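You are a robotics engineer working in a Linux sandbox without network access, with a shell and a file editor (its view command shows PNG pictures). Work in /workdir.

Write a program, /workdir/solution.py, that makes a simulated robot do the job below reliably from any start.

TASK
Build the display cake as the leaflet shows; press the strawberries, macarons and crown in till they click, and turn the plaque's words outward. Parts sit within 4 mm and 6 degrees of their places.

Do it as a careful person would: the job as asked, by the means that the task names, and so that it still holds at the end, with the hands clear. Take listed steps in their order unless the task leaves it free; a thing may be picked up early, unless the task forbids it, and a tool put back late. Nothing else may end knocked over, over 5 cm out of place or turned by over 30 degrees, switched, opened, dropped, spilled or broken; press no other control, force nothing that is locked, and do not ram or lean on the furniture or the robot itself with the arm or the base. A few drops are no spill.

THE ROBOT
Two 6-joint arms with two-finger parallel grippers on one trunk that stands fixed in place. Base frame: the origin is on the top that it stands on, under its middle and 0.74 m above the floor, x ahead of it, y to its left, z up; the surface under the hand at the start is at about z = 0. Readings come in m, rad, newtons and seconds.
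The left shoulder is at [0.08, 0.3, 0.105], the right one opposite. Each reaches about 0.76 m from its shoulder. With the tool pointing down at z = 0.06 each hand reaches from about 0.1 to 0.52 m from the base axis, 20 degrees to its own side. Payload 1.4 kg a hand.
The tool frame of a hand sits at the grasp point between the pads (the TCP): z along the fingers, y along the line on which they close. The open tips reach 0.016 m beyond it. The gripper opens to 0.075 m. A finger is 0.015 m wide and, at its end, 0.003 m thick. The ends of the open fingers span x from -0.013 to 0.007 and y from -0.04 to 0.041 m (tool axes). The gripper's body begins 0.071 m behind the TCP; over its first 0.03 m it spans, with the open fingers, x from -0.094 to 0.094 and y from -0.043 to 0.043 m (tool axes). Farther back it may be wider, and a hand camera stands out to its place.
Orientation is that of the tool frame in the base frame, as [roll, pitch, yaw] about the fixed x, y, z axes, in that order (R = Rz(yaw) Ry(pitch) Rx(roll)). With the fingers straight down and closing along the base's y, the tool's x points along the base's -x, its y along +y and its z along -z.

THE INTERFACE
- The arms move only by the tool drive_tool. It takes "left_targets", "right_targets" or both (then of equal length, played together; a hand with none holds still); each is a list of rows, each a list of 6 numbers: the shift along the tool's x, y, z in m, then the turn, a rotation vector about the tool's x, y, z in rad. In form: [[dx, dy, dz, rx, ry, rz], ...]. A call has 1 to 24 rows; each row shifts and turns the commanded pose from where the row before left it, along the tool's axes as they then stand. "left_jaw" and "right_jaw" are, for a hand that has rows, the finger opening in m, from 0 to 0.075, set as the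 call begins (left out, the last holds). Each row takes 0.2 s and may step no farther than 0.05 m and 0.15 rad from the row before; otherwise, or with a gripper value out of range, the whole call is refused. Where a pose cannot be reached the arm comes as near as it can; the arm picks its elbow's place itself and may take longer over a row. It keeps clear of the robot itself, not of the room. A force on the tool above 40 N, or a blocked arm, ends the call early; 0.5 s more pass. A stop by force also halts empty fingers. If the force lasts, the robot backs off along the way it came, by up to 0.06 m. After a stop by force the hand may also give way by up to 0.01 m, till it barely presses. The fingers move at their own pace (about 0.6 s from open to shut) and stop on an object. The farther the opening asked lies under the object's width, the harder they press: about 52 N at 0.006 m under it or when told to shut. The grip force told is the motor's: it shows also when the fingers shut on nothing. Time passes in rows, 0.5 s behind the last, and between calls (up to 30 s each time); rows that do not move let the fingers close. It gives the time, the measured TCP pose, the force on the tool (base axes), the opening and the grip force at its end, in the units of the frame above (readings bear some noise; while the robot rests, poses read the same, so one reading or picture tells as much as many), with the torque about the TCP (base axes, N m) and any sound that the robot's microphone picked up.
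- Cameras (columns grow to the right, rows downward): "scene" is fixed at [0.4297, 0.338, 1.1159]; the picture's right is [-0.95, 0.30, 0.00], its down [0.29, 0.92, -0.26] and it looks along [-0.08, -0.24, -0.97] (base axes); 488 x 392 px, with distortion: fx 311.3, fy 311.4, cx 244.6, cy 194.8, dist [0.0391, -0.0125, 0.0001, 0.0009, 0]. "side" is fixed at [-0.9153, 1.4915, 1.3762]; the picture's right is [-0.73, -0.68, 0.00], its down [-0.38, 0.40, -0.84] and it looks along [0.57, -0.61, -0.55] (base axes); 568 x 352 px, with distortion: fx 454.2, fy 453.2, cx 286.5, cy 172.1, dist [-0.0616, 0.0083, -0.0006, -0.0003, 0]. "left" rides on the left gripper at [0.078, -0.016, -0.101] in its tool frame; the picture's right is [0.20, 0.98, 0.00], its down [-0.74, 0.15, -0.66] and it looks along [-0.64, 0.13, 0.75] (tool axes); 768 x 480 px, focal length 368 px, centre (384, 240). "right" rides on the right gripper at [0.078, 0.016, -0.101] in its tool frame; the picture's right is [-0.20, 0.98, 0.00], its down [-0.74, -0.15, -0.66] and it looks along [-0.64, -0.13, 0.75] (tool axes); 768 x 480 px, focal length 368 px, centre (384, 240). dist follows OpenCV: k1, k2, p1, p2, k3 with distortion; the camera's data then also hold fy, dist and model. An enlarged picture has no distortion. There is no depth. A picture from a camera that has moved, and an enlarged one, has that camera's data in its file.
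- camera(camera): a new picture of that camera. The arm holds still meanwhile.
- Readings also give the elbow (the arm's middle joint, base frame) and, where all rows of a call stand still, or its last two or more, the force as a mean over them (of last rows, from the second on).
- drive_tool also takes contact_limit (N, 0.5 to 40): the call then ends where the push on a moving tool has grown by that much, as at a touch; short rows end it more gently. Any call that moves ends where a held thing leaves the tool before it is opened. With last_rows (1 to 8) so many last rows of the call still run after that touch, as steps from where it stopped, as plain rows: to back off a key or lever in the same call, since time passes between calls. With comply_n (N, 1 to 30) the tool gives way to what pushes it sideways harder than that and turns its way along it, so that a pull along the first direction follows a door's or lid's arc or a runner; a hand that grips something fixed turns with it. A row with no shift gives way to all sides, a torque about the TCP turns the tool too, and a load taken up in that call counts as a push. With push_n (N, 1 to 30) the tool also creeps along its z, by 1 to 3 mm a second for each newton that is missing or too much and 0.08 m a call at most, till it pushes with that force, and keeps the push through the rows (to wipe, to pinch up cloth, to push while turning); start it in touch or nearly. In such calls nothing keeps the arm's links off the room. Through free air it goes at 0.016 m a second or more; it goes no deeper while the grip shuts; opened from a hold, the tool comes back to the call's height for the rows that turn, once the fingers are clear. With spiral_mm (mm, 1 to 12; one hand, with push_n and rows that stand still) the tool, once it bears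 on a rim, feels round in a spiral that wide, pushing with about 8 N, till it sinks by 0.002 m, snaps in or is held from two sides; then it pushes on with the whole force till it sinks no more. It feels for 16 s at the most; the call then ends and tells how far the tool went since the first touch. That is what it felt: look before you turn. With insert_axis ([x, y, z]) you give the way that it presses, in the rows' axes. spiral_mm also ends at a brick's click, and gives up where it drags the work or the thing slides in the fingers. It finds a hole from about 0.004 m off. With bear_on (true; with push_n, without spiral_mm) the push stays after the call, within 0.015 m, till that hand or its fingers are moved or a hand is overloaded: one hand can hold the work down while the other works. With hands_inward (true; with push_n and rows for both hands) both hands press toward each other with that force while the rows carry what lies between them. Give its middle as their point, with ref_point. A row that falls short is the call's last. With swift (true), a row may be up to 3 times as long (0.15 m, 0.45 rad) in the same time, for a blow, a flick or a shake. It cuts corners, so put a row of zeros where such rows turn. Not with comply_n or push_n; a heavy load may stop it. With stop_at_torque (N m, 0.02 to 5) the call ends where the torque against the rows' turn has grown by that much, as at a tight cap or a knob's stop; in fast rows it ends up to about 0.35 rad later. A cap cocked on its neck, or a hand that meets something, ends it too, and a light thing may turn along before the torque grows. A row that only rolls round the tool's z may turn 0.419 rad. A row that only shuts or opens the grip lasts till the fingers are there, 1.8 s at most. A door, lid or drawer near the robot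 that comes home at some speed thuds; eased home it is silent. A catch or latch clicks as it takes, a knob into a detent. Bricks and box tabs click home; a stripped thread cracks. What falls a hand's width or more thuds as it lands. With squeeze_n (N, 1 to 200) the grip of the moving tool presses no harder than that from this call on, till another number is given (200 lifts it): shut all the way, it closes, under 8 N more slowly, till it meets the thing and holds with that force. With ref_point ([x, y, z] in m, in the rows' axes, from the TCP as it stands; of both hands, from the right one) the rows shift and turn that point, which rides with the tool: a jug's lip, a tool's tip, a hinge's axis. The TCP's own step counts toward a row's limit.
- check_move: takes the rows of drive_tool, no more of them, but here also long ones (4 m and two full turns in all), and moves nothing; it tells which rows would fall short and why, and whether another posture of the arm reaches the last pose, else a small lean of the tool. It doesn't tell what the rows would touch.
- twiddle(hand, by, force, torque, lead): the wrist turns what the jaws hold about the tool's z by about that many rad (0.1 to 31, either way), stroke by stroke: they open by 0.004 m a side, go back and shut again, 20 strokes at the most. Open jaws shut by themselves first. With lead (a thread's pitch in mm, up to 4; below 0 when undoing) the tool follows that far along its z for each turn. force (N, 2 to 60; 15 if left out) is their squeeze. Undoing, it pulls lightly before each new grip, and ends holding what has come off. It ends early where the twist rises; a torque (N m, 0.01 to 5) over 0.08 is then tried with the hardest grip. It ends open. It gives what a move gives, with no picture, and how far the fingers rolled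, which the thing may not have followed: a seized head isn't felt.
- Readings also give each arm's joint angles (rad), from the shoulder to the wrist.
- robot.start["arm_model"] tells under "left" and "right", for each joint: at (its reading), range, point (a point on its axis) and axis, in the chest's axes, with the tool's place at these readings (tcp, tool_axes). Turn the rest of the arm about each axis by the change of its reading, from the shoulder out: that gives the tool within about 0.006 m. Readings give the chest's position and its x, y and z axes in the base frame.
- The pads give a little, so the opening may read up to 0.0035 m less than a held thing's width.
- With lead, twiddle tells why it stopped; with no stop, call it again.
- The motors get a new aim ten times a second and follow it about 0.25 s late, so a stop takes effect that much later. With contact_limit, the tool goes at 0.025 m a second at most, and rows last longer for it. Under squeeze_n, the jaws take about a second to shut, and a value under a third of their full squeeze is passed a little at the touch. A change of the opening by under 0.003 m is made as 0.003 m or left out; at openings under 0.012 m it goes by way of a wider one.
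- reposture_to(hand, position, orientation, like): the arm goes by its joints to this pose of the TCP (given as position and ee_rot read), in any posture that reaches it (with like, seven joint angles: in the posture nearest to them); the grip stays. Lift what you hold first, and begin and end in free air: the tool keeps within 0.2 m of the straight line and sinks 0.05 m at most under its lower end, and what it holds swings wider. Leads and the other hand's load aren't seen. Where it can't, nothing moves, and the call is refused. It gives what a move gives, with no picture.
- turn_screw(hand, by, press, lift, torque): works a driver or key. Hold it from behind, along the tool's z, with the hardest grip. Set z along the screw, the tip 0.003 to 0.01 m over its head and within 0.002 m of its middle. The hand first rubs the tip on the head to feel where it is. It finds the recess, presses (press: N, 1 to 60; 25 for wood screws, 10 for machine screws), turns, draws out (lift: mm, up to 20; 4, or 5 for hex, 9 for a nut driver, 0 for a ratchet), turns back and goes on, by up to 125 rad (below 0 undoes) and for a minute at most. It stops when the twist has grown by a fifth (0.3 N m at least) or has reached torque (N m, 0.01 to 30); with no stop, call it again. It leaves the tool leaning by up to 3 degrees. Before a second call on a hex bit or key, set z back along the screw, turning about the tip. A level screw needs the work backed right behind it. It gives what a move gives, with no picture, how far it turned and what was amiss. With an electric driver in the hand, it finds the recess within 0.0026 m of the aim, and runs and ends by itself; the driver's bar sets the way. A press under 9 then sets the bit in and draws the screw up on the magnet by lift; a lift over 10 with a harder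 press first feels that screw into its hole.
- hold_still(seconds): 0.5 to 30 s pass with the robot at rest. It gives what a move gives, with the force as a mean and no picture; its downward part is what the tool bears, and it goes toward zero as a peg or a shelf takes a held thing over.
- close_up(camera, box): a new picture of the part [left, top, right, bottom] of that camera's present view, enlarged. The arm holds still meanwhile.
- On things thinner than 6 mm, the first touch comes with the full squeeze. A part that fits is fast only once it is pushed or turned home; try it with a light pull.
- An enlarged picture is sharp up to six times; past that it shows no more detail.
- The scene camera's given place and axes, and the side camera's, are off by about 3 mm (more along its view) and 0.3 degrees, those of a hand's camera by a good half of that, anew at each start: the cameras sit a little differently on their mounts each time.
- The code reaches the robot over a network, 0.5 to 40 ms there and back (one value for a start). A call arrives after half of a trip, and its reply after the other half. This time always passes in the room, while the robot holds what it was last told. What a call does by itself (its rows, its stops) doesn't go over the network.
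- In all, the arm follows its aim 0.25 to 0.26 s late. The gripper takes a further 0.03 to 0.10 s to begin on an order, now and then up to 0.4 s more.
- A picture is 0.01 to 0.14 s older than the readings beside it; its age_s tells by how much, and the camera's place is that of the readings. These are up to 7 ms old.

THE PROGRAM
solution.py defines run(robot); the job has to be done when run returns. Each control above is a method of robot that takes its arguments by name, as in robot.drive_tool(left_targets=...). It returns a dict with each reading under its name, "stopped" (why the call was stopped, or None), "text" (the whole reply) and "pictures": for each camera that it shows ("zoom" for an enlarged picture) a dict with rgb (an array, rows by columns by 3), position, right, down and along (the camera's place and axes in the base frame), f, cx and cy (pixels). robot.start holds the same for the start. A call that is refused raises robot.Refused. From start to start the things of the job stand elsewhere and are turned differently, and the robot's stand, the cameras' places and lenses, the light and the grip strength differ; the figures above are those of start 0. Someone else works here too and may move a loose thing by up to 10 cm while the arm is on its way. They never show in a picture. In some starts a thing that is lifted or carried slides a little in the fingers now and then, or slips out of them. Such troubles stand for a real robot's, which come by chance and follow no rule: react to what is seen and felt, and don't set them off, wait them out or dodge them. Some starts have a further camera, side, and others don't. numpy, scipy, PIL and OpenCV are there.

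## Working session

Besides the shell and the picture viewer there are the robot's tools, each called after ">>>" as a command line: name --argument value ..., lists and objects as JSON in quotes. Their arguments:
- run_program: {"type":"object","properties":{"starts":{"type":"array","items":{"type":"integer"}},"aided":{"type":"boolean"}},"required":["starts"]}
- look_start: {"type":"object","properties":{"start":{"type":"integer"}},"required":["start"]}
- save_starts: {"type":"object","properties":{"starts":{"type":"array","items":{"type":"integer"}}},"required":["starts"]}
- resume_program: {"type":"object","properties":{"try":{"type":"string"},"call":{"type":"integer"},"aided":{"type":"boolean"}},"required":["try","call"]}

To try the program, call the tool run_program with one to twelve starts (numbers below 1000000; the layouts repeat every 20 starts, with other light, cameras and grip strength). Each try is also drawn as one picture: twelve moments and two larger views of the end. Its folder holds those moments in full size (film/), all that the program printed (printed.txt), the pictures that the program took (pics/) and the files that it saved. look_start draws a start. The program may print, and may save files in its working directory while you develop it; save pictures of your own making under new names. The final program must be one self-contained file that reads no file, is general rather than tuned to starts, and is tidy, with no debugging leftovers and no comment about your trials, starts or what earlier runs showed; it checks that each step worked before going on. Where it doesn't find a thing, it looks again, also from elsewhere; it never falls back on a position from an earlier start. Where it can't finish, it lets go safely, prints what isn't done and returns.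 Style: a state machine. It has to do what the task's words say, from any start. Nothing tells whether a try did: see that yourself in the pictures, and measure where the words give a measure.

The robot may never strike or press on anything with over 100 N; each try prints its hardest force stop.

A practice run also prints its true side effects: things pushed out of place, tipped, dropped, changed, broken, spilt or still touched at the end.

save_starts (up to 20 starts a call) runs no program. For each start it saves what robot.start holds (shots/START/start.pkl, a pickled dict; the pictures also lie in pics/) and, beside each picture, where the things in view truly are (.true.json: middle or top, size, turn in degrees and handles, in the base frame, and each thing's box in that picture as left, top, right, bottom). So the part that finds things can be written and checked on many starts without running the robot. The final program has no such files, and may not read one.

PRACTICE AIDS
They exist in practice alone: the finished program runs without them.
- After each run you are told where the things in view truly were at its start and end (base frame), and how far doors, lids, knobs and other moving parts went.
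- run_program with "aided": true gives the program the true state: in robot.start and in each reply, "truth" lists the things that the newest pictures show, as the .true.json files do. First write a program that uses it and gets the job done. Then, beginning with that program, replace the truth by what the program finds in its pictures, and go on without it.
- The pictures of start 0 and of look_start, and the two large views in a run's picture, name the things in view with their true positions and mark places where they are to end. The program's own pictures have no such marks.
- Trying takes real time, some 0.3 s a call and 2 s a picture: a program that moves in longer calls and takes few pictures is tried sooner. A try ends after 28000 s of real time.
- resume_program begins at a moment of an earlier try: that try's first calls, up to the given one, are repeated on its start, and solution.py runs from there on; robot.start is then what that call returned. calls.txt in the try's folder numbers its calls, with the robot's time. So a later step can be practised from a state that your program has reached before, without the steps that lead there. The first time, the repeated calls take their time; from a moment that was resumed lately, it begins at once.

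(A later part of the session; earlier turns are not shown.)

```bash
cd /workdir; cat dev/debug.py; cat dev/sum.py; sed -n 95,215p src/b_shapes.py
```

```text
# ======== DEV ONLY
import pickle,time,traceback
np.set_printoptions(precision=1,suppress=True,linewidth=220)
DBG=dict(n=0,body=None,t0=time.time())
def mm(x): return np.round(np.asarray(x)*1000,1)
STORY=open('story.txt','w');_print=print
def say(*a): _print('[%4.0f]'%DBG['body'].reply['t'],*a,flush=True,file=STORY)
def print(*a): _print(*a,flush=True);_print(*a,flush=True,file=STORY)
def _draw(view,items,others=()):
    im=np.ascontiguousarray(np.clip(view.rgb[...,::-1],0,255)).astype('u1')
    for shape,pose in items:
        pts,n,i,o=outline(view,shape,pose,others,shape.radius<0.1,400)
        if not len(pts): continue
        px=view.project(apply(pose,pts));off,st=find_edges(view,px,n,i,o,3)
        for p,of,s in zip(px,off,st):
            cv2.circle(im,(int(round(p[0])),int(round(p[1]))),1,(255,0,0) if s>0.15 and abs(of)<1.2 else (255,0,255),-1)
    return im
def dump(tag,view,items,extra=None):
    DBG['n']+=1;name='d%03d_%s'%(DBG['n'],tag)
    pass
    names={id(k.shape):k.name for k in KINDS};names.update({id(CAKE):'cake',id(RACKS):'racks',id(STATION):'station',id(FINGER_SHAPES[0]):'f0',id(FINGER_SHAPES[1]):'f1',id(PALM_SHAPE):'palm'})
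    pickle.dump(dict(jpg=cv2.imencode('.jpg',view.rgb.astype('u1'),[cv2.IMWRITE_JPEG_QUALITY,98,cv2.IMWRITE_JPEG_SAMPLING_FACTOR,cv2.IMWRITE_JPEG_SAMPLING_FACTOR_444])[1],f=view.f,centre=view.centre,pose=view.pose,white=view.white,covered=np.packbits(view.covered),screens=[(names.get(id(s)),T) for s,T in view.screens],items=[(names.get(id(s)),T) for s,T in items],extra=extra,truth=DBG['body'].robot.last_truth,
        bodies=[(names.get(id(s)),T) for s,T in DBG['world'].bodies()],station=DBG['world'].station),open(name+'.pkl','wb'))
    return name
class Spy:
    def __init__(s,robot): s._r=robot;s.last_truth=robot.start.get('truth');s.log=open('log.txt','w')
    def __getattr__(s,k):
        f=getattr(s._r,k)
        if not callable(f) or k=='Refused': return f
        def g(**kw):
            r=f(**kw)
            if r.get('truth'): s.last_truth=r['truth']
            if k not in('camera','close_up'):
                s.log.write('%s %s\n%s\n'%(k,{a:(len(b) if 'targets' in a else b) for a,b in kw.items()},' | '.join(l for l in r['text'].split('\n') if not any(w in l for w in('joint angles','elbow','chest','ee_rot','truth')))));s.log.flush()
            return r
        return g
_B=Body.__init__
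def _binit(self,robot): _B(self,Spy(robot));DBG['body']=self
Body.__init__=_binit
_W=World.__init__
def _winit(self): _W(self);DBG['world']=self
World.__init__=_winit
_hv=Body.hand_view
def _hand_view(self,arm,points=None):
    DBG['view']=_hv(self,arm,points);return DBG['view']
Body.hand_view=_hand_view
def tilt(T): return round(float(np.degrees(angle_between(T[:3,2],UP))))
def truth_of(kind,pose):
    L=[t for t in DBG['body'].robot.last_truth or [] if kind.name in t['name']]
    if not L or 'truth' not in DBG['body'].robot.start: return ''
    c=apply(pose,kind.shape.centre-0.0025*UP*(kind is CANDLE));t=min(L,key=lambda t:np.linalg.norm(c-t['centre']))
    ck=[k for k in DBG['body'].robot.start['truth'] if 'display' in k['name']][0]
    C=DBG['cake0']@inverse(frame(rot(2,np.radians(ck['yaw']+90)),np.r_[ck['centre'][:2],0])@frame(p=[0.025,0,0]))
    return 'TRUE err %s tilt %d/%d'%(mm(c-apply(C,t['centre'])),tilt(pose),t['tilt'])
def wrap(cls,name):
    def deco(f):
        orig=getattr(cls,name)
        setattr(cls,name,lambda self,*a,**k:f(orig,self,*a,**k))
    return deco
def wsum(w): return {k.name:w.missing(k) for k in KINDS if w.missing(k)},'cake',mm(w.cake[:2,3]),'tilts',' '.join('%s%d'%(p.kind.name[:2],tilt(p.pose)) for p in w.parts if p.loose and p.kind not in(TIER,))
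@wrap(Eyes,'first_survey')
def _(o,self): o(self);DBG['cake0']=self.world.cake;say('survey',*wsum(self.world))
@wrap(Eyes,'survey')
def _(o,self,*a,**k): r=o(self,*a,**k);say('resurvey',a or k or '',*wsum(self.world));return r
@wrap(Eyes,'search')
def _(o,self,views):
    o(self,views)
    for k,v in views.items(): dump('scene_'+k,v,[(p.kind.shape,p.pose) for p in self.world.parts if not p.holder])
@wrap(Eyes,'calibrate')
def _(o,self,arm,*a): o(self,arm,*a);say('calib',arm.hand,arm.calibrated,mm(arm.errors).round(),arm.calibrate(),arm.white.round())
_rc=recognise
def recognise(*a,**k):
    DBG['s']=_rc(*a,**k);return DBG['s']
def sq(s): return '%sq%.2f sh%.2f'%('' if s else 'NONE ',s.quality,s.share)
@wrap(Eyes,'part_from_hand')
def _(o,self,arm,part):
    prior=part.pose;r=o(self,arm,part);s=DBG['s'];k=part.kind;P=prior if s.pose is None else s.pose
    n=dump('look_'+k.name,DBG['view'],[(k.shape,P)],dict(prior=prior))
    say(n,sq(s),'moved %s turned %.0f %s'%(mm(apply(P,k.shape.centre)-apply(prior,k.shape.centre)),np.degrees(angle_between(P[:3,2],prior[:3,2])),truth_of(k,P)))
    return r
@wrap(Eyes,'part_in_hand')
def _(o,self,arm,h):
    s=o(self,arm,h);k=h.part.kind;prior=inverse(arm.tool)@h.tool@h.hold;P=prior if s.pose is None else s.pose
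    n=dump(('held_' if h is arm else 'offered_')+k.name,DBG['view'],[(k.shape,P)],dict(prior=prior,tool=arm.tool,width=h.width,holder=h.tool))
    say(n,'w%.1f'%(h.width*1000),sq(s),'moved %s angle %.0f->%.0f side %s %s'%(mm(apply(P,k.shape.centre)-apply(prior,k.shape.centre)),np.degrees(hold_angle(prior)),np.degrees(hold_angle(P)),np.degrees(P[1,2]).round(1),truth_of(k,arm.tool@P)))
    return s
_fp=fit_pose
def fit_pose(views,shape,*a,**k):
    f=_fp(views,shape,*a,**k);DBG['fit']=(shape,f);return f
@wrap(Eyes,'seat_from_hand')
def _(o,self,arm,seat):
    p=o(self,arm,seat);sh,f=DBG['fit'];n=dump('seat',DBG['view'],[(sh,f.pose)])
    say(n,'sh %.2f n %d'%(f.share,f.count),mm(difference(p,self.world.cake@seat.local)));return p
@wrap(World,'in_seat')
def _(o,self,view,seat):
    r=o(self,view,seat);s=DBG['s'];prior=self.cake@seat.local;P=prior if s.pose is None else s.pose
    n=dump('check_'+seat.kind.name,view,[(seat.kind.shape,P)],dict(prior=prior))
    say(n,r,sq(s),mm(difference(P,prior)).round(),'nominal',truth_of(seat.kind,prior));return r
@wrap(Eyes,'read_words')
def _(o,self,part):
    r=o(self,part);say(dump('words',DBG['view'],[(PLAQUE.shape,part.pose)]),r);return r
@wrap(Body,'note')
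def _(o,self,reply):
    o(self,reply);extra=[l for l in reply['text'].split('\n') if 'out of reach' in l or not l.startswith(('left','right','t:','chest','stops so','truth'))]
    if DBG.get('push') is not None:
        a=DBG['push'];DBG['trace'].append('%.0fN %.1f%s'%(a.force[2],1000*(a.tool[2,3]-DBG['z0']),'*' if extra else ''))
    if extra: say('   >>',' | '.join(extra)[:200])
    return reply
@wrap(Body,'bear_down')
def _(o,self,arm,point,forces):
    DBG['push']=arm;DBG['trace']=['%.0fN %.1f'%(arm.force[2],1000*(arm.tool[2,3]-DBG['z0']))]
    r=o(self,arm,point,forces);DBG['push']=None;say('   bear',', '.join(DBG['trace']));return r
@wrap(Job,'lower')
def _(o,self,arm,tool,kind):
    DBG['z0']=tool[2,3];r=o(self,arm,tool,kind);say('   lower',r,mm(difference(arm.tool,tool)).round(1));return r
@wrap(Job,'take')
def _(o,self,arm,part,plan):
    before=arm.tool;r=o(self,arm,part,plan);say('   take','w %.1f'%(arm.width*1000),'F',arm.force,'shift',mm(difference(arm.tool,before))[:3]);return r
def _state(name):
    @wrap(Job,name)
    def _(o,self):
        t=time.process_time()
        if name=='press': DBG['z0']=self.seat.part.pose[2,3]+self.seat.kind.high+0.016
        r=o(self);p=self.plan
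        if r in(State.PICK,State.PLACE,State.HAND_OVER):
            say(r.name,p.arm.hand,(p.part.kind.name+' tilt %d at %s'%(tilt(p.part.pose),mm(p.part.middle).round())) if r is State.PICK else '' if r is State.HAND_OVER else 'seat %d'%self.world.seats.index(self.seat),
                'merit %.1f angle %.0f w %.0f tool tilt %d'%(p.merit,np.degrees(hold_angle(p.hold)),p.width*1000,180-tilt(p.tool)),'cpu %.1f'%(time.process_time()-t))
        elif r not in(State.CHOOSE,State.INSPECT,State.CHECK): say(r.name)
        return r
for _n in State:
    if _n is not State.DONE: _state(_n.name.lower())
# compact story of runs: sum.py 15 [start..]
import sys,glob,re
run=int(sys.argv[1])
for d in sorted(glob.glob('runs/%03d_start*'%run),key=lambda d:int(d.split('start')[1])):
    if sys.argv[2:] and d.split('start')[1] not in sys.argv[2:]: continue
    out=[];print('==',d)
    for l in open(d+('/printed.txt' if run<17 else '/story.txt')):
        l=l.rstrip();m=re.match(r'\[ *(\d+)\] (.*)',l)
        if not m: out.append('\n  !! '+l[:150]+'\n  ');continue
        t,r=m.groups();w=r.split()
        if w[0]=='PICK': out.append('| %s %s%s %s%s(%s)'%(t,w[2][:2],w[4],w[1][0].upper(),w[w.index('angle')+1],w[w.index('merit')+1][:-2]))
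        elif w[0]=='HAND_OVER': out.append('H'+w[w.index('angle')+1])
        elif w[0]=='PLACE': out.append('P%s(%s)'%(w[3],w[w.index('merit')+1][:-2]))
        elif w[0]=='lower': out.append('in' if w[1]=='True' else 'MISS')
        elif w[0]=='>>': out.append('snap' if 'snap' in r and len(r)<30 else '<%s>'%re.sub(r'hand out of reach.*?\(','',r[3:])[:70])
        elif w[0]=='survey' or (w[0]=='resurvey' and '{}' not in r): out.append(r[:r.index('cake')])
        elif w[0] in('PRESS','SET_DOWN','SEARCH','DONE'): out.append(w[0]+'@'+t)
        elif re.match(r'd\d+_',w[0]):
            m=re.search(r'TRUE err \[(.*?)\] tilt (\d+)/(\d+)',r);bad='NONE' in r or 'False' in r
            if m:
                e=max(abs(float(x)) for x in m.group(1).split());a,b=int(m.group(2)),int(m.group(3));dt=abs(a-b)
                if 'pillar' in r: dt=min(dt,abs(180-a-b))
                if (e>5 or dt>6) and e<40: out.append('%s(e%.0f t%d/%d%s)'%(w[0][1:9],e,a,b,' NONE'*bad));continue
            if bad: out.append(w[0][1:9]+':'+('NONE' if 'NONE' in r else 'False'))
            elif 'seat' in w[0] and (float(w[2])<0.6 or int(w[4])<41): out.append('%s(sh%s n%s)'%(w[0][1:],w[2],w[4]))
    print(' '.join(out))
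        pieces += rosette(14.2, CAKE_TOP, ROSETTE_TOP, BROWN, at)
    for at in CREAM_ROSETTES:
        pieces += rosette(14.2, CAKE_TOP, ROSETTE_TOP, WHITE, at)
    for at in GOLD_SOCKETS:
        pieces.append((drum(10.5, CAKE_TOP, SOCKET_TOP, 24, at), GOLD))
    return Shape(pieces, 0.003)


CAKE = cake_shape()


# The station's frame lies on the table between the two parts boards, with x towards the leaflet.
BOARD_TOP, RACK_TOP, PLAQUE_RACK = 10.0, 20.0, (-105, 340)
BOARDS = [block((-166, 114), (160 * s, 420 * s), (0, BOARD_TOP)) for s in (1, -1)]
LEAFLET = np.vstack([block((x, x + 2), (99, 521), (z,)) for x, z in ((138, 1), (287, 266))])
CANDLE_BOSSES = [(-140, -395.5), (-100, -348.5), (-45, -395.5), (-5, -348.5)]
BOSSES = ([((68.5, 194 + 64 * k), 9, 20) for k in range(4)] + [((-11.5, 197 + 62 * k), 9, 20) for k in range(4)]
          + [((-106, 220), 9, 20)] + [((78.5, -197 - 62 * k), 11, 19) for k in range(4)]
          + [(at, 10, 22) for at in CANDLE_BOSSES])  # place, radius, top
STATION = Shape([(block((-400, 333), (-528, 528), (-20, 0)), TABLE), (LEAFLET, WHITE)] + [(b, PLYWOOD) for b in BOARDS], 0.03)


def racks_shape():
    pieces = [piece for at, radius, top in BOSSES
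              for piece in ((drum(radius, BOARD_TOP, top, 16, at), PLYWOOD), hole(radius - 4.5, top, at))]
    x, y = PLAQUE_RACK
    return Shape(pieces + [(block((x + 4 * s, x + 8 * s), (y - 20, y + 20), (BOARD_TOP, RACK_TOP)), PLYWOOD) for s in (1, -1)], 0.01)


RACKS = racks_shape()

TIER_TOP, KNOB_TOP, PINK_TOP, PINK_ROSETTES = 52.5, 81.0, 64.5, ring(36, 4, np.pi / 4)


def tier_pieces():
    pieces = [(drum(8, 0, 9, 12, at), GOLD) for at in GOLD_SOCKETS] + [(drum(56, 9, 12, 48), GOLD)]
    pieces += layers(50.3, (12, 23, 26.5, 28.5, 32, 43, TIER_TOP))
    pieces += rosette(13.9, TIER_TOP, KNOB_TOP, WHITE) + [hole(3.2, KNOB_TOP)]
    return pieces + [(drum(8.1, TIER_TOP, PINK_TOP, 12, at), PINK) for at in PINK_ROSETTES]


def peg(radius, length):
    return lathe([(0.65 * radius, -length), (radius, 0.4 * radius - length), (radius, 0)], 16), WHITE


def pillar_pieces():
    lower = [peg(5, 8), (drum(9, 0, 4), WHITE)]
    return lower + [(drum(7.4, 4, 51, 16), WHITE)] + [(p * [1, 1, -1] + [0, 0, 55], c) for p, c in lower]


def macaron_pieces():
    shell = lathe([(12.3, 0), (18, 3), (19, 8)], 32)
    return [peg(3, 9), (shell, GREEN), (drum(17, 8, 13, 32), WHITE), (shell * [1, 1, -1] + [0, 0, 21], GREEN)]


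def crown_pieces():
    corners = [(16.2, 0, 23.2), (16.2, 0, 14.5), (15.4, -1, 13.3), (15.4, 1, 13.3)] + [(12.6, side, 10.5) for side in (-1, 0, 1)]
    spike = np.vstack([ring(r - wall, 1, side * np.pi / 8, z) for wall in (0, 0.8) for r, side, z in corners])
    return [peg(3, 9), (drum(12.6, 0, 10.5), GOLD)] + [(spike @ R, GOLD) for R in rot(2, np.arange(8) * np.pi / 4)]


class Kind:
    """A sort of part. Its frame has z along its axis and the origin on the face that it is seated on.

    drums: (radius, low, high) of the cylinders that enclose it.
    grips: (z, width, turn about its axis in degrees) of the ways in which the fingers may pinch it.
    rests: the tilts, in degrees, at which it can lie or stand by itself.
    entry: how deep it goes into its seat. period: the turn that leaves it fitting its seat, 0 for any.
    spins: the turns about its axis, in degrees, that tell apart how a part that fits in any turn can look.
    """

    def __init__(self, name, pieces, colour, drums, grips, rests, entry, count=4, period=0.0, spins=(0,), reversible=False,
                 clicks=False):
        self.name, self.shape, self.colour, self.count = name, Shape(pieces), colour, count
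        self.drums, self.rests, self.entry = np.array(drums) / 1000, np.radians(rests), entry / 1000
        self.grips = np.array(grips) * [0.001, 0.001, np.pi / 180]
        self.period, self.spins, self.reversible, self.clicks = period, frame(rot(2, np.radians(spins))), reversible, clicks
        self.low, self.high = self.shape.points[:, 2].min(), self.shape.points[:, 2].max()


STRAWBERRY = Kind("strawberry", [peg(3, 9), (lathe([(9, 0), (13.5, 3), (15, 10), (13.8, 18), (9.7, 27.6), (4, 34)], 32), RED)],
                  RED, [(3, -9, 0), (15, 0, 18), (13, 18, 26), (9, 26, 34)], [(10, 30, 0)], (0, 90, 106), 9, clicks=True)
MACARON = Kind("macaron", macaron_pieces(), GREEN, [(3, -9, 0), (19, 0, 21)], [(10.5, 38, 0)], (0, 38, 90, 157, 180), 9,
               clicks=True)
PILLAR = Kind("pillar", pillar_pieces(), WHITE, [(5, -8, 63), (7.5, 0, 55), (9, 0, 4), (9, 51, 55)],
              [(24, 15, 0), (32, 15, 0), (53, 18, 0)], (0, 88), 8, reversible=True)
TIER = Kind("tier", tier_pieces(), PINK, [(56, 0, 12), (50, 12, TIER_TOP), (13.5, TIER_TOP, KNOB_TOP)],
            [(70, 27, 22.5), (70, 27, 67.5)], (0,), 8, count=1, period=np.pi / 2)
CROWN = Kind("crown", crown_pieces(), GOLD, [(3, -9, 0), (13, 0, 11), (15.5, 11, 23)], [(14, 31, 0)], (0, 48, 87, 180), 9,
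             count=1, spins=(0, 15, 30), clicks=True)
CANDLE = Kind("candle", [(lathe([(2.8, 0), (4, 1.8), (4, 54), (2, 57)], 24), BLUE), (drum(0.6, 57, 62, 6), WHITE)],
              BLUE, [(4, 0, 58)], [(12, 8, 0), (32, 8, 0), (40, 8, 0), (48, 8, 0)], (0, 90), 12)
PLAQUE = Kind("plaque", [(block((-3, 3), (-28, 28), (0, 40)), BROWN)], BROWN, [(28, 0, 40)],
              [(28, 6, 90), (28, 6, 270), (28, 56, 0), (28, 56, 180)], (0, 90), 9, count=1, period=np.pi)
KINDS = (STRAWBERRY, MACARON, PILLAR, TIER, CROWN, CANDLE, PLAQUE)

# The seats in the cake's frame, in the order of the leaflet's steps. The plaque's words are on its -x face.
TIER_FOOT = SOCKET_TOP + 55
SEATS = ([(STRAWBERRY, x, y, ROSETTE_TOP) for x, y, _ in CREAM_ROSETTES]
         + [(MACARON, x, y, ROSETTE_TOP) for x, y, _ in CHOCOLATE_ROSETTES]
         + [(PILLAR, x, y, SOCKET_TOP) for x, y, _ in GOLD_SOCKETS]
         + [(TIER, 0, 0, TIER_FOOT), (CROWN, 0, 0, TIER_FOOT + KNOB_TOP)]
         + [(CANDLE, x, y, TIER_FOOT + PINK_TOP - 12) for x, y, _ in PINK_ROSETTES]
         + [(PLAQUE, HOLDER_X, 0, 8)])


def finger_shape():
    pieces = []
    for rows in (FINGER_OUTLINE[:4], FINGER_OUTLINE[3:6], FINGER_OUTLINE[5:7], FINGER_OUTLINE[6:]):
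        pieces.append((np.vstack([block((low, high), (0, thick), (z,)) for z, low, high, thick in rows * 1000]), DARK))
    return pieces


FINGER_SHAPES = (Shape(finger_shape(), 0.003), Shape([(p * [1, -1, 1], c) for p, c in finger_shape()], 0.003))
PALM_SHAPE = Shape([(block((-95, 9), (-66, 66), (-90, -64)), DARK), (drum(30, -200, -90, 12, (-44, 0)), DARK)], 0.02)


def hand_bodies(tool, opening):
    """The hand as (shape, pose) pairs."""
    return [(shape, tool @ frame(p=[0, sign * (opening / 2 + 0.0015), 0])) for shape, sign in zip(FINGER_SHAPES, (1, -1))] + [
        (PALM_SHAPE, tool)]
```

```bash
cd /workdir; for s in 1 4 9; do echo == $s; grep -n -A14 "PLACE.*seat 18" runs/017_start$s/story.txt | cut -c1-170 | head -40; done; sed -n '/^def recognise/,$p' src/c_vision.py
```

```text
== 1
301:[1136] PLACE left seat 18 merit -1.4 angle 10 w 7 tool tilt 10 cpu 0.2
302-[1140] d175_seat sh 0.93 n 181 [ 0.5  1.4 -0.7 -2.6 -4.  -0.8]
303-[1140] d176_held_plaque w5.1 q0.12 sh0.83 moved [ 0.3 -0.3 -0. ] angle 10->10 side -0.1 TRUE err [-1.5 -0.7 -3.6] tilt 2/1
304-[1142] d177_seat sh 0.79 n 193 [ 0.9  1.1 -0.8 -0.3 -3.7  0.6]
305-[1142] d178_held_plaque w5.1 q0.17 sh0.83 moved [ 0.   0.3 -0.1] angle 10->10 side -0.0 TRUE err [-0.6 -0.7 -3.4] tilt 1/1
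306-[1150]    bear 2N -0.7, 5N -2.0, 4N -1.9
307-[1150]    lower True [ 0.6 -1.  -1.9 -6.2 -3.3  4.4]
308-[1153] d179_check_plaque True q0.23 sh0.73 [ 1.  1. -1.  6. -4.  1.] nominal TRUE err [-2.  -0.2  0. ] tilt 0/0
309-[1153] REVIEW
310-[1177] resurvey  {} cake [327.3  19.3] tilts 
311-[1177] FINISH
312-[1177] DONE
313-The cake is built.
== 4
334:[ 980] PLACE left seat 18 merit -2.5 angle -0 w 7 tool tilt 0 cpu 0.2
335-[ 984] d204_seat sh 0.90 n 148 [ 1.4 -0.5 -0.5  1.  -2.4 -0.7]
336-[ 984] d205_held_plaque w5.0 NONE q0.04 sh0.64 moved [-0.1 -0.4 -0.5] angle -0->-1 side 0.1 TRUE err [ 0.  -0.7  0.3] tilt 1/2
337-[ 986] d206_seat sh 0.90 n 191 [ 1.1 -0.7 -0.6 -0.9 -2.9 -2.3]
338-[ 986] d207_held_plaque w5.0 NONE q0.10 sh0.61 moved [-0.6 -0.3 -0.3] angle -0->-1 side 0.0 TRUE err [-0.2 -0.9  0. ] tilt 0/1
339-[ 994]    bear 5N 0.6, 6N 0.5, 4N 0.6
340-[ 994]    lower True [ 0.4  0.   0.6 -1.8  0.9  1.4]
341-[ 997] d208_check_plaque True q0.30 sh0.71 [ 1.  0.  0.  2. -1.  4.] nominal TRUE err [-1.8  0.9  0. ] tilt 0/0
342-[ 997] REVIEW
343-[1021] resurvey  {} cake [354.2 124.9] tilts st107
344-[1021] FINISH
345-[1021] DONE
346-Not done: strawberry
== 9
459:[2147] PLACE left seat 18 merit -2.7 angle 0 w 7 tool tilt 0 cpu 0.2
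460-[2152] d305_seat sh 0.95 n 183 [ 1.3  0.5 -0.   0.3 -0.7 -1.9]
461-[2152] d306_held_plaque w5.0 NONE q0.01 sh0.63 moved [ 0.5 -0.1 -1. ] angle 0->1 side 0.0 TRUE err [ 0.  -0.9  0.1] tilt 1/1
462-[2154] d307_seat sh 0.83 n 202 [ 1.2  0.7 -0.2 -0.5 -1.8 -0.3]
463-[2154] d308_held_plaque w5.0 q0.12 sh0.79 moved [-0.4  0.1  0.5] angle 0->0 side -0.1 TRUE err [ 0.3 -2.4 -1.6] tilt 0/1
464-[2162]    bear 7N 7.0, 10N 6.9, 8N 7.0
465-[2162]    lower False [ -0.2   1.    7.    6.1 -12.6  -3.6]
466-[2163] d309_seat sh 0.88 n 197 [ 1.3  0.8 -0.3  0.7 -2.2 -3.1]
467-[2163] d310_held_plaque w5.0 q0.08 sh0.90 moved [ 4.  -0.7 -0.1] angle 0->11 side 1.4 TRUE err [-0.2  2.5 -1. ] tilt 11/1
468-[2171]    bear 5N 2.9, 6N 2.7, 6N 2.9
469-[2171]    lower True [-0.7  1.2  2.9 -4.2  8.9  1.7]
470-[2174] d311_check_plaque True q0.31 sh0.75 [ 1.  0. -0. -8. 22.  9.] nominal TRUE err [-0.9 -0.6 -4. ] tilt 0/9
471-[2174] REVIEW
472-[2182] resurvey  {} cake [328.4 -11.6] tilts ca90
473-[2182] FINISH
def recognise(view, kind, poses, ground, bodies, spread, level=True, expected=None, firm=None):
    """The best of several poses after fitting its outline; each may shift, level or across the view, within spread.

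    The expected pose, where there is one, wins unless another is clearly better; with firm, a narrower spread
    of its own, unless another is far better.
    """
    poses = [pose @ spin for pose in poses for spin in kind.spins]
    middle, reach = np.mean([apply(pose, kind.shape.centre) for pose in poses], 0), 1.7 * max(spread[:3])
    radius = 1.25 * kind.shape.radius + reach
    if view.depth(middle) < radius / 2:
        return Sighting()
    pitch = min(kind.shape.radius / 32, 0.001)
    evidence, steps = Evidence(view.window(middle, radius, int(2 * radius / pitch)), ground, bodies), int(reach / pitch)
    shifts = np.stack(np.meshgrid(*[np.arange(-steps, steps + 1)] * 2), -1).reshape(-1, 2)
    colours = [evidence.colours(kind, pose, steps) for pose in poses]
    usual_area, coarse = np.mean([area for _, area in colours]), []
    for pose, (votes, _) in zip(poses, colours):
        centre = apply(pose, kind.shape.centre)
        pixels = evidence.view.project(centre) + shifts
        moves = (evidence.view.on_level(pixels, centre[2]) if level
                 else view.eye + evidence.view.rays(pixels) * np.linalg.norm(centre - view.eye)) - centre
        scores = (votes / usual_area + 1.5 * evidence.edges(kind, pose, steps)).ravel() - 0.03 * np.sum((moves / spread[:3]) ** 2, 1)
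        coarse.append((scores.max(), shifted(pose, moves[scores.argmax()]), pose))
    coarse.sort(key=lambda entry: -entry[0])
    detail = max(2 / pitch, 20 / kind.drums[:, 0].max())
    fine = view.window(middle, radius, int(2 * radius * min(view.f / view.depth(middle), detail)))
    pixel, starts = fine.f / evidence.view.f, []
    for score, pose, prior in coarse:
        if score >= coarse[0][0] - 0.4 and len(starts) < 4 and all(
                turned(kind, pose, other) > 0.25 or np.linalg.norm((pose - other)[:3, 3]) > 0.008 for other, _, _ in starts):
            starts.append((pose, prior, max(3 * pixel, 4)))
    if expected is not None:
        starts.append((expected, min(poses, key=lambda pose: turned(kind, pose, expected)), max(2 * pixel, 4)))
    ranked = []
    for pose, prior, first_reach in starts:
        reaches = [*np.geomspace(first_reach, 2.5, int(2 * np.log(first_reach)) + 1), 2.5]
        favour = (0.3 if firm else 0.03) * (pose is expected)
        weights = np.diag(1 / np.array(firm if firm and favour else spread))
        if not kind.period:
            weights[3:, 3:] -= 0.9 * weights[3:, 3:] @ np.outer(pose[:3, 2], pose[:3, 2])
        fit = fit_pose([fine], kind.shape, pose, bodies, reaches, prior, weights.T @ weights, pixel > 1.2)
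        votes, area = evidence.colours(kind, fit.pose)
        rank = fit.share * (1 + 1.3 * votes.max() / usual_area) + favour
        ranked.append((rank, Sighting(fit.pose, fit.share, votes.max() / area)))
    return max(ranked, key=lambda entry: entry[0])[1]


def values_at(view, image, points, unseen, *channel):
    """The values of an image where a view shows some points."""
    pixels = view.project(points)
    u, v = (np.clip(np.rint(pixels[..., k]), 0, view.size[k] - 1).astype(int) for k in (0, 1))
    return np.where(view.shows(pixels), image[(v, u, *channel)], unseen)


def best_level_pose(poses, score):
    return poses[np.argmax(np.concatenate([score(batch) for batch in np.array_split(poses, len(poses) // 2000 + 1)]))]


def cake_score(view, near):
    """A function that tells how well the cake's colours agree with a view, for poses about one that is near."""
    corners = view.project(apply(near, CAKE.points))
    rays = view.rays(np.stack(np.meshgrid(*np.linspace(corners.min(0), corners.max(0), 45).T), -1).reshape(-1, 2))
    _, _, colour, depth = view.first_hits(rays, [(CAKE, near)])
    groups = [np.nonzero(colour == c)[0] for c in set(CAKE.colours)]
    groups = [g[::len(g) // 60 + 1] for g in groups if len(g) > 12]
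    weight, chosen = np.concatenate([np.full(len(g), 1 / len(g)) for g in groups]), np.concatenate(groups)
    points = apply(inverse(near), view.eye + rays[chosen] * depth[chosen, None])
    return lambda poses: values_at(view, view.odds, apply(poses, points), 0.35, colour[chosen]) @ weight


def station_score(view, near, blur):
    """A function that tells how well a view, blurred by so many metres, shows the station's edges and holes at poses."""
    scale = view.f / view.depth(near[:3, 3])
    view = View(dict(rgb=cv2.resize(view.rgb, None, fx=2, fy=2), f=2 * view.f, cx=2 * view.centre[0] + 1, cy=2 * view.centre[1] + 1),
                view.pose, view.white, covered=cv2.resize(view.covered, None, fx=2, fy=2))
    grain = ndimage.gaussian_filter(edge_grain(view, 1.6), 2 * scale * blur)
    level = np.log(view.rgb.mean(-1) + 10)
    darkness = np.minimum(ndimage.gaussian_filter(level, 0.012 * scale) - ndimage.gaussian_filter(level, 0.006 * scale), 0.3)
    edges = np.abs(STATION.edge_n1[:, 2] + STATION.edge_n2[:, 2] - 0.9) < 0.6
    points = STATION.edge_at[edges]
    along = unit(view.project(apply(near, points + 0.1 * STATION.edge_step[edges])) - view.project(apply(near, points)))
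    holes = np.array([(*at, top) for at, _, top in BOSSES if at not in CANDLE_BOSSES]) / 1000
    return lambda poses: (-(values_at(view, grain, apply(poses, points), 0) @ (along @ [1, -1j]) ** 2).real
                          + 0.02 / blur * values_at(view, darkness, apply(poses, holes), 0).sum(1))


def level_poses(x, y, yaw):
    x, y, yaw = (a.ravel() for a in np.meshgrid(x, y, yaw))
    return frame(rot(2, yaw), np.c_[x, y, 0 * x])
```

```bash
cd /workdir; cat runs/01[4-6]_start*/printed.txt runs/017_start*/story.txt | grep "_check_" | cut -c1-140 | awk '{print}' | sort -k3,3 | grep -c . ; cat runs/01[4-6]_start*/printed.txt runs/017_start*/story.txt | grep "_check_" | grep False | cut -c1-140; echo; cat runs/017_start*/story.txt | grep "_check_" | sed 's/nominal.*tilt/tilt/' | cut -c13-100 | sed 's/  */ /g' | sort | paste - - | head -40; cat dev/t28.py
```

```text
66
[ 353] d036_check_pillar False NONE q-0.32 sh0.48 [ 1. -0.  0.  2.  3. -2.] nominal TRUE err [ 2.  50.7 -0.5] tilt 0/0

check_candle True q0.15 sh0.85 [ 1. -1. 1. -6. 6. -13.] tilt 0/0	check_candle True q0.53 sh0.87 [ 0. 1. 2. -5. 6. 49.] tilt 0/0
check_candle True q0.55 sh0.87 [ 0. 1. 2. -8. 10. 18.] tilt 0/0	check_candle True q0.56 sh0.93 [ 0. 0. 1. 2. -2. 55.] tilt 0/0
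check_candle True q0.57 sh0.85 [ 2. -1. 2. -5. 6. 194.] tilt 0/0	check_candle True q0.57 sh0.88 [ 1. 0. 1. 5. 8. -148.] tilt 0/0
check_candle True q0.58 sh0.92 [ 0. 1. 2. -5. 13. -111.] tilt 0/0	check_candle True q0.60 sh0.91 [ 1. -1. 1. -1. 4. 8.] tilt 0/0
check_candle True q0.61 sh0.90 [ 0. 0. 2. -8. 6. 4.] tilt 0/0	check_candle True q0.62 sh0.93 [ 1. -1. 1. -11. 4. -270.] tilt 0/0
check_candle True q0.63 sh0.88 [ 1. -1. 1. -6. 6. -14.] tilt 0/0	check_pillar True q0.10 sh0.82 [-1. -0. 1. -5. 6. 65.] tilt 0/0
check_pillar True q0.12 sh0.85 [ -0. -0. 1. 1. 2. -72.] tilt 0/0	check_pillar True q0.12 sh0.86 [ -0. -1. 1. 0. 4. -56.] tilt 0/0
check_pillar True q0.12 sh0.86 [ -1. 0. 1. -4. 5. -37.] tilt 0/0	check_pillar True q0.18 sh0.90 [ 0. -1. 1. 2. 4. -49.] tilt 0/0
check_pillar True q0.18 sh0.92 [ 1. 0. 0. -2. 3. -20.] tilt 0/0	check_pillar True q0.19 sh0.90 [ 0. -0. 1. -0. 2. 24.] tilt 0/0
check_pillar True q0.20 sh0.84 [-0. 0. 0. -2. 5. 32.] tilt 0/0	check_pillar True q0.20 sh0.88 [ 0. 0. 1. -1. 1. -10.] tilt 0/0
check_pillar True q0.26 sh0.93 [-2. 1. 1. -3. -1. -9.] tilt 0/0	check_pillar True q0.29 sh0.92 [ 1. 1. 1. -3. -2. 33.] tilt 0/0
check_pillar True q0.31 sh0.88 [ -0. 1. 1. 2. 2. -78.] tilt 0/0	check_pillar True q0.32 sh0.90 [ 0. -1. 1. -0. -1. -23.] tilt 0/0
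check_pillar True q0.35 sh0.90 [-0. 1. 1. -2. 3. 40.] tilt 0/0	check_pillar True q0.36 sh0.95 [-0. -0. 1. -8. -7. 31.] tilt 0/0
check_plaque True q0.23 sh0.73 [ 1. 1. -1. 6. -4. 1.] tilt 0/0	check_plaque True q0.30 sh0.71 [ 1. 0. 0. 2. -1. 4.] tilt 0/0
check_plaque True q0.31 sh0.75 [ 1. 0. -0. -8. 22. 9.] tilt 0/9	check_plaque True q0.50 sh0.92 [ 2. -0. 0. -3. -60. 24.] tilt 0/0
check_tier True q0.32 sh0.77 [ 1. -0. 0. -4. 4. -7.] tilt 0/0	check_tier True q0.32 sh0.81 [-0. 0. 1. 2. 5. -4.] tilt 0/0
check_tier True q0.35 sh0.83 [ 0. 0. 0. -1. -3. 6.] tilt 0/0	
# offline planning survey over the saved worlds
exec(open('dev/lib.py').read())
class FakeRobot:
    Refused=RuntimeError
    def __init__(s,n): s.start=pickle.load(open(f'shots/{n}/start.pkl','rb'))
W=pickle.load(open('dev/worlds.pkl','rb'));KN={k.name:k for k in KINDS}
def setup(s):
    job=Job(FakeRobot(s));w=job.world;w.station,w.cake,ps=W[s];w.parts=[Part(KN[n],P) for n,P in ps]
    for a in job.arms: a.read=a.command=np.array([1.55*SIDE[a.hand],-0.9,1.9,1.0,0,0])
    for p in w.parts: p.words_known=True
    return job
def tilt(T): return round(float(np.degrees(angle_between(T[:3,2],UP))))
if __name__=='__main__':
  for s in map(int,sys.argv[1:]):
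    job=setup(s);w=job.world;out=[];t=time.time()
    while True:
        st=job.choose()
        if st is State.FINISH: break
        if st is State.REVIEW: continue
        if st is State.SEARCH: ss=job.open_seats();out.append('NO %s %d/%d'%(ss[0].kind.name,len(ss),w.missing(ss[0].kind)));[setattr(x,'given_up',True) for x in ss];continue
        p=job.plan;arm,part=p.arm,p.part;arm.part,arm.hold,part.holder,arm.width=part,p.hold,arm,p.width-0.002;job.arm=arm;job.handovers=0
        txt='%s%d %s%.0f(%.0f)'%(part.kind.name[:2],tilt(part.pose),arm.hand[0].upper(),np.degrees(hold_angle(p.hold)),p.merit)
        job.look_at_hold=lambda a:True
        while True:
            st=job.inspect();p=job.plan
            if st is State.HAND_OVER:
                job.handovers+=1;arm.part=None;arm.width=0.075;arm=job.arm=p.arm;arm.part,arm.hold,part.holder,arm.width=part,p.hold,arm,p.width-0.002;txt+=' H%.0f(%.0f)'%(np.degrees(hold_angle(p.hold)),p.merit)
            else: break
        if st is State.PLACE: txt+=' P(%.0f)'%p.merit;seat=job.seat
        else:
            p=job.planner.set_down(arm,job.prospects);part.failures+=1
            out.append(txt+' SETDOWN(%.0f)'%p.merit)
            if p: part.pose=p.pose
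            else: part.failures=99
            part.holder=None;arm.part=None;arm.width=0.075;continue
        w.fill(seat,part);seat.clicked=True;part.holder=None;arm.part=None;arm.width=0.075
        if part.kind is CROWN: txt+='p%.0f'%best_of(job.planner.press(a,seat) for a in job.arms).merit
        out.append(txt)
    print(s,'%.0fs'%(time.time()-t),' | '.join(out),flush=True)
```

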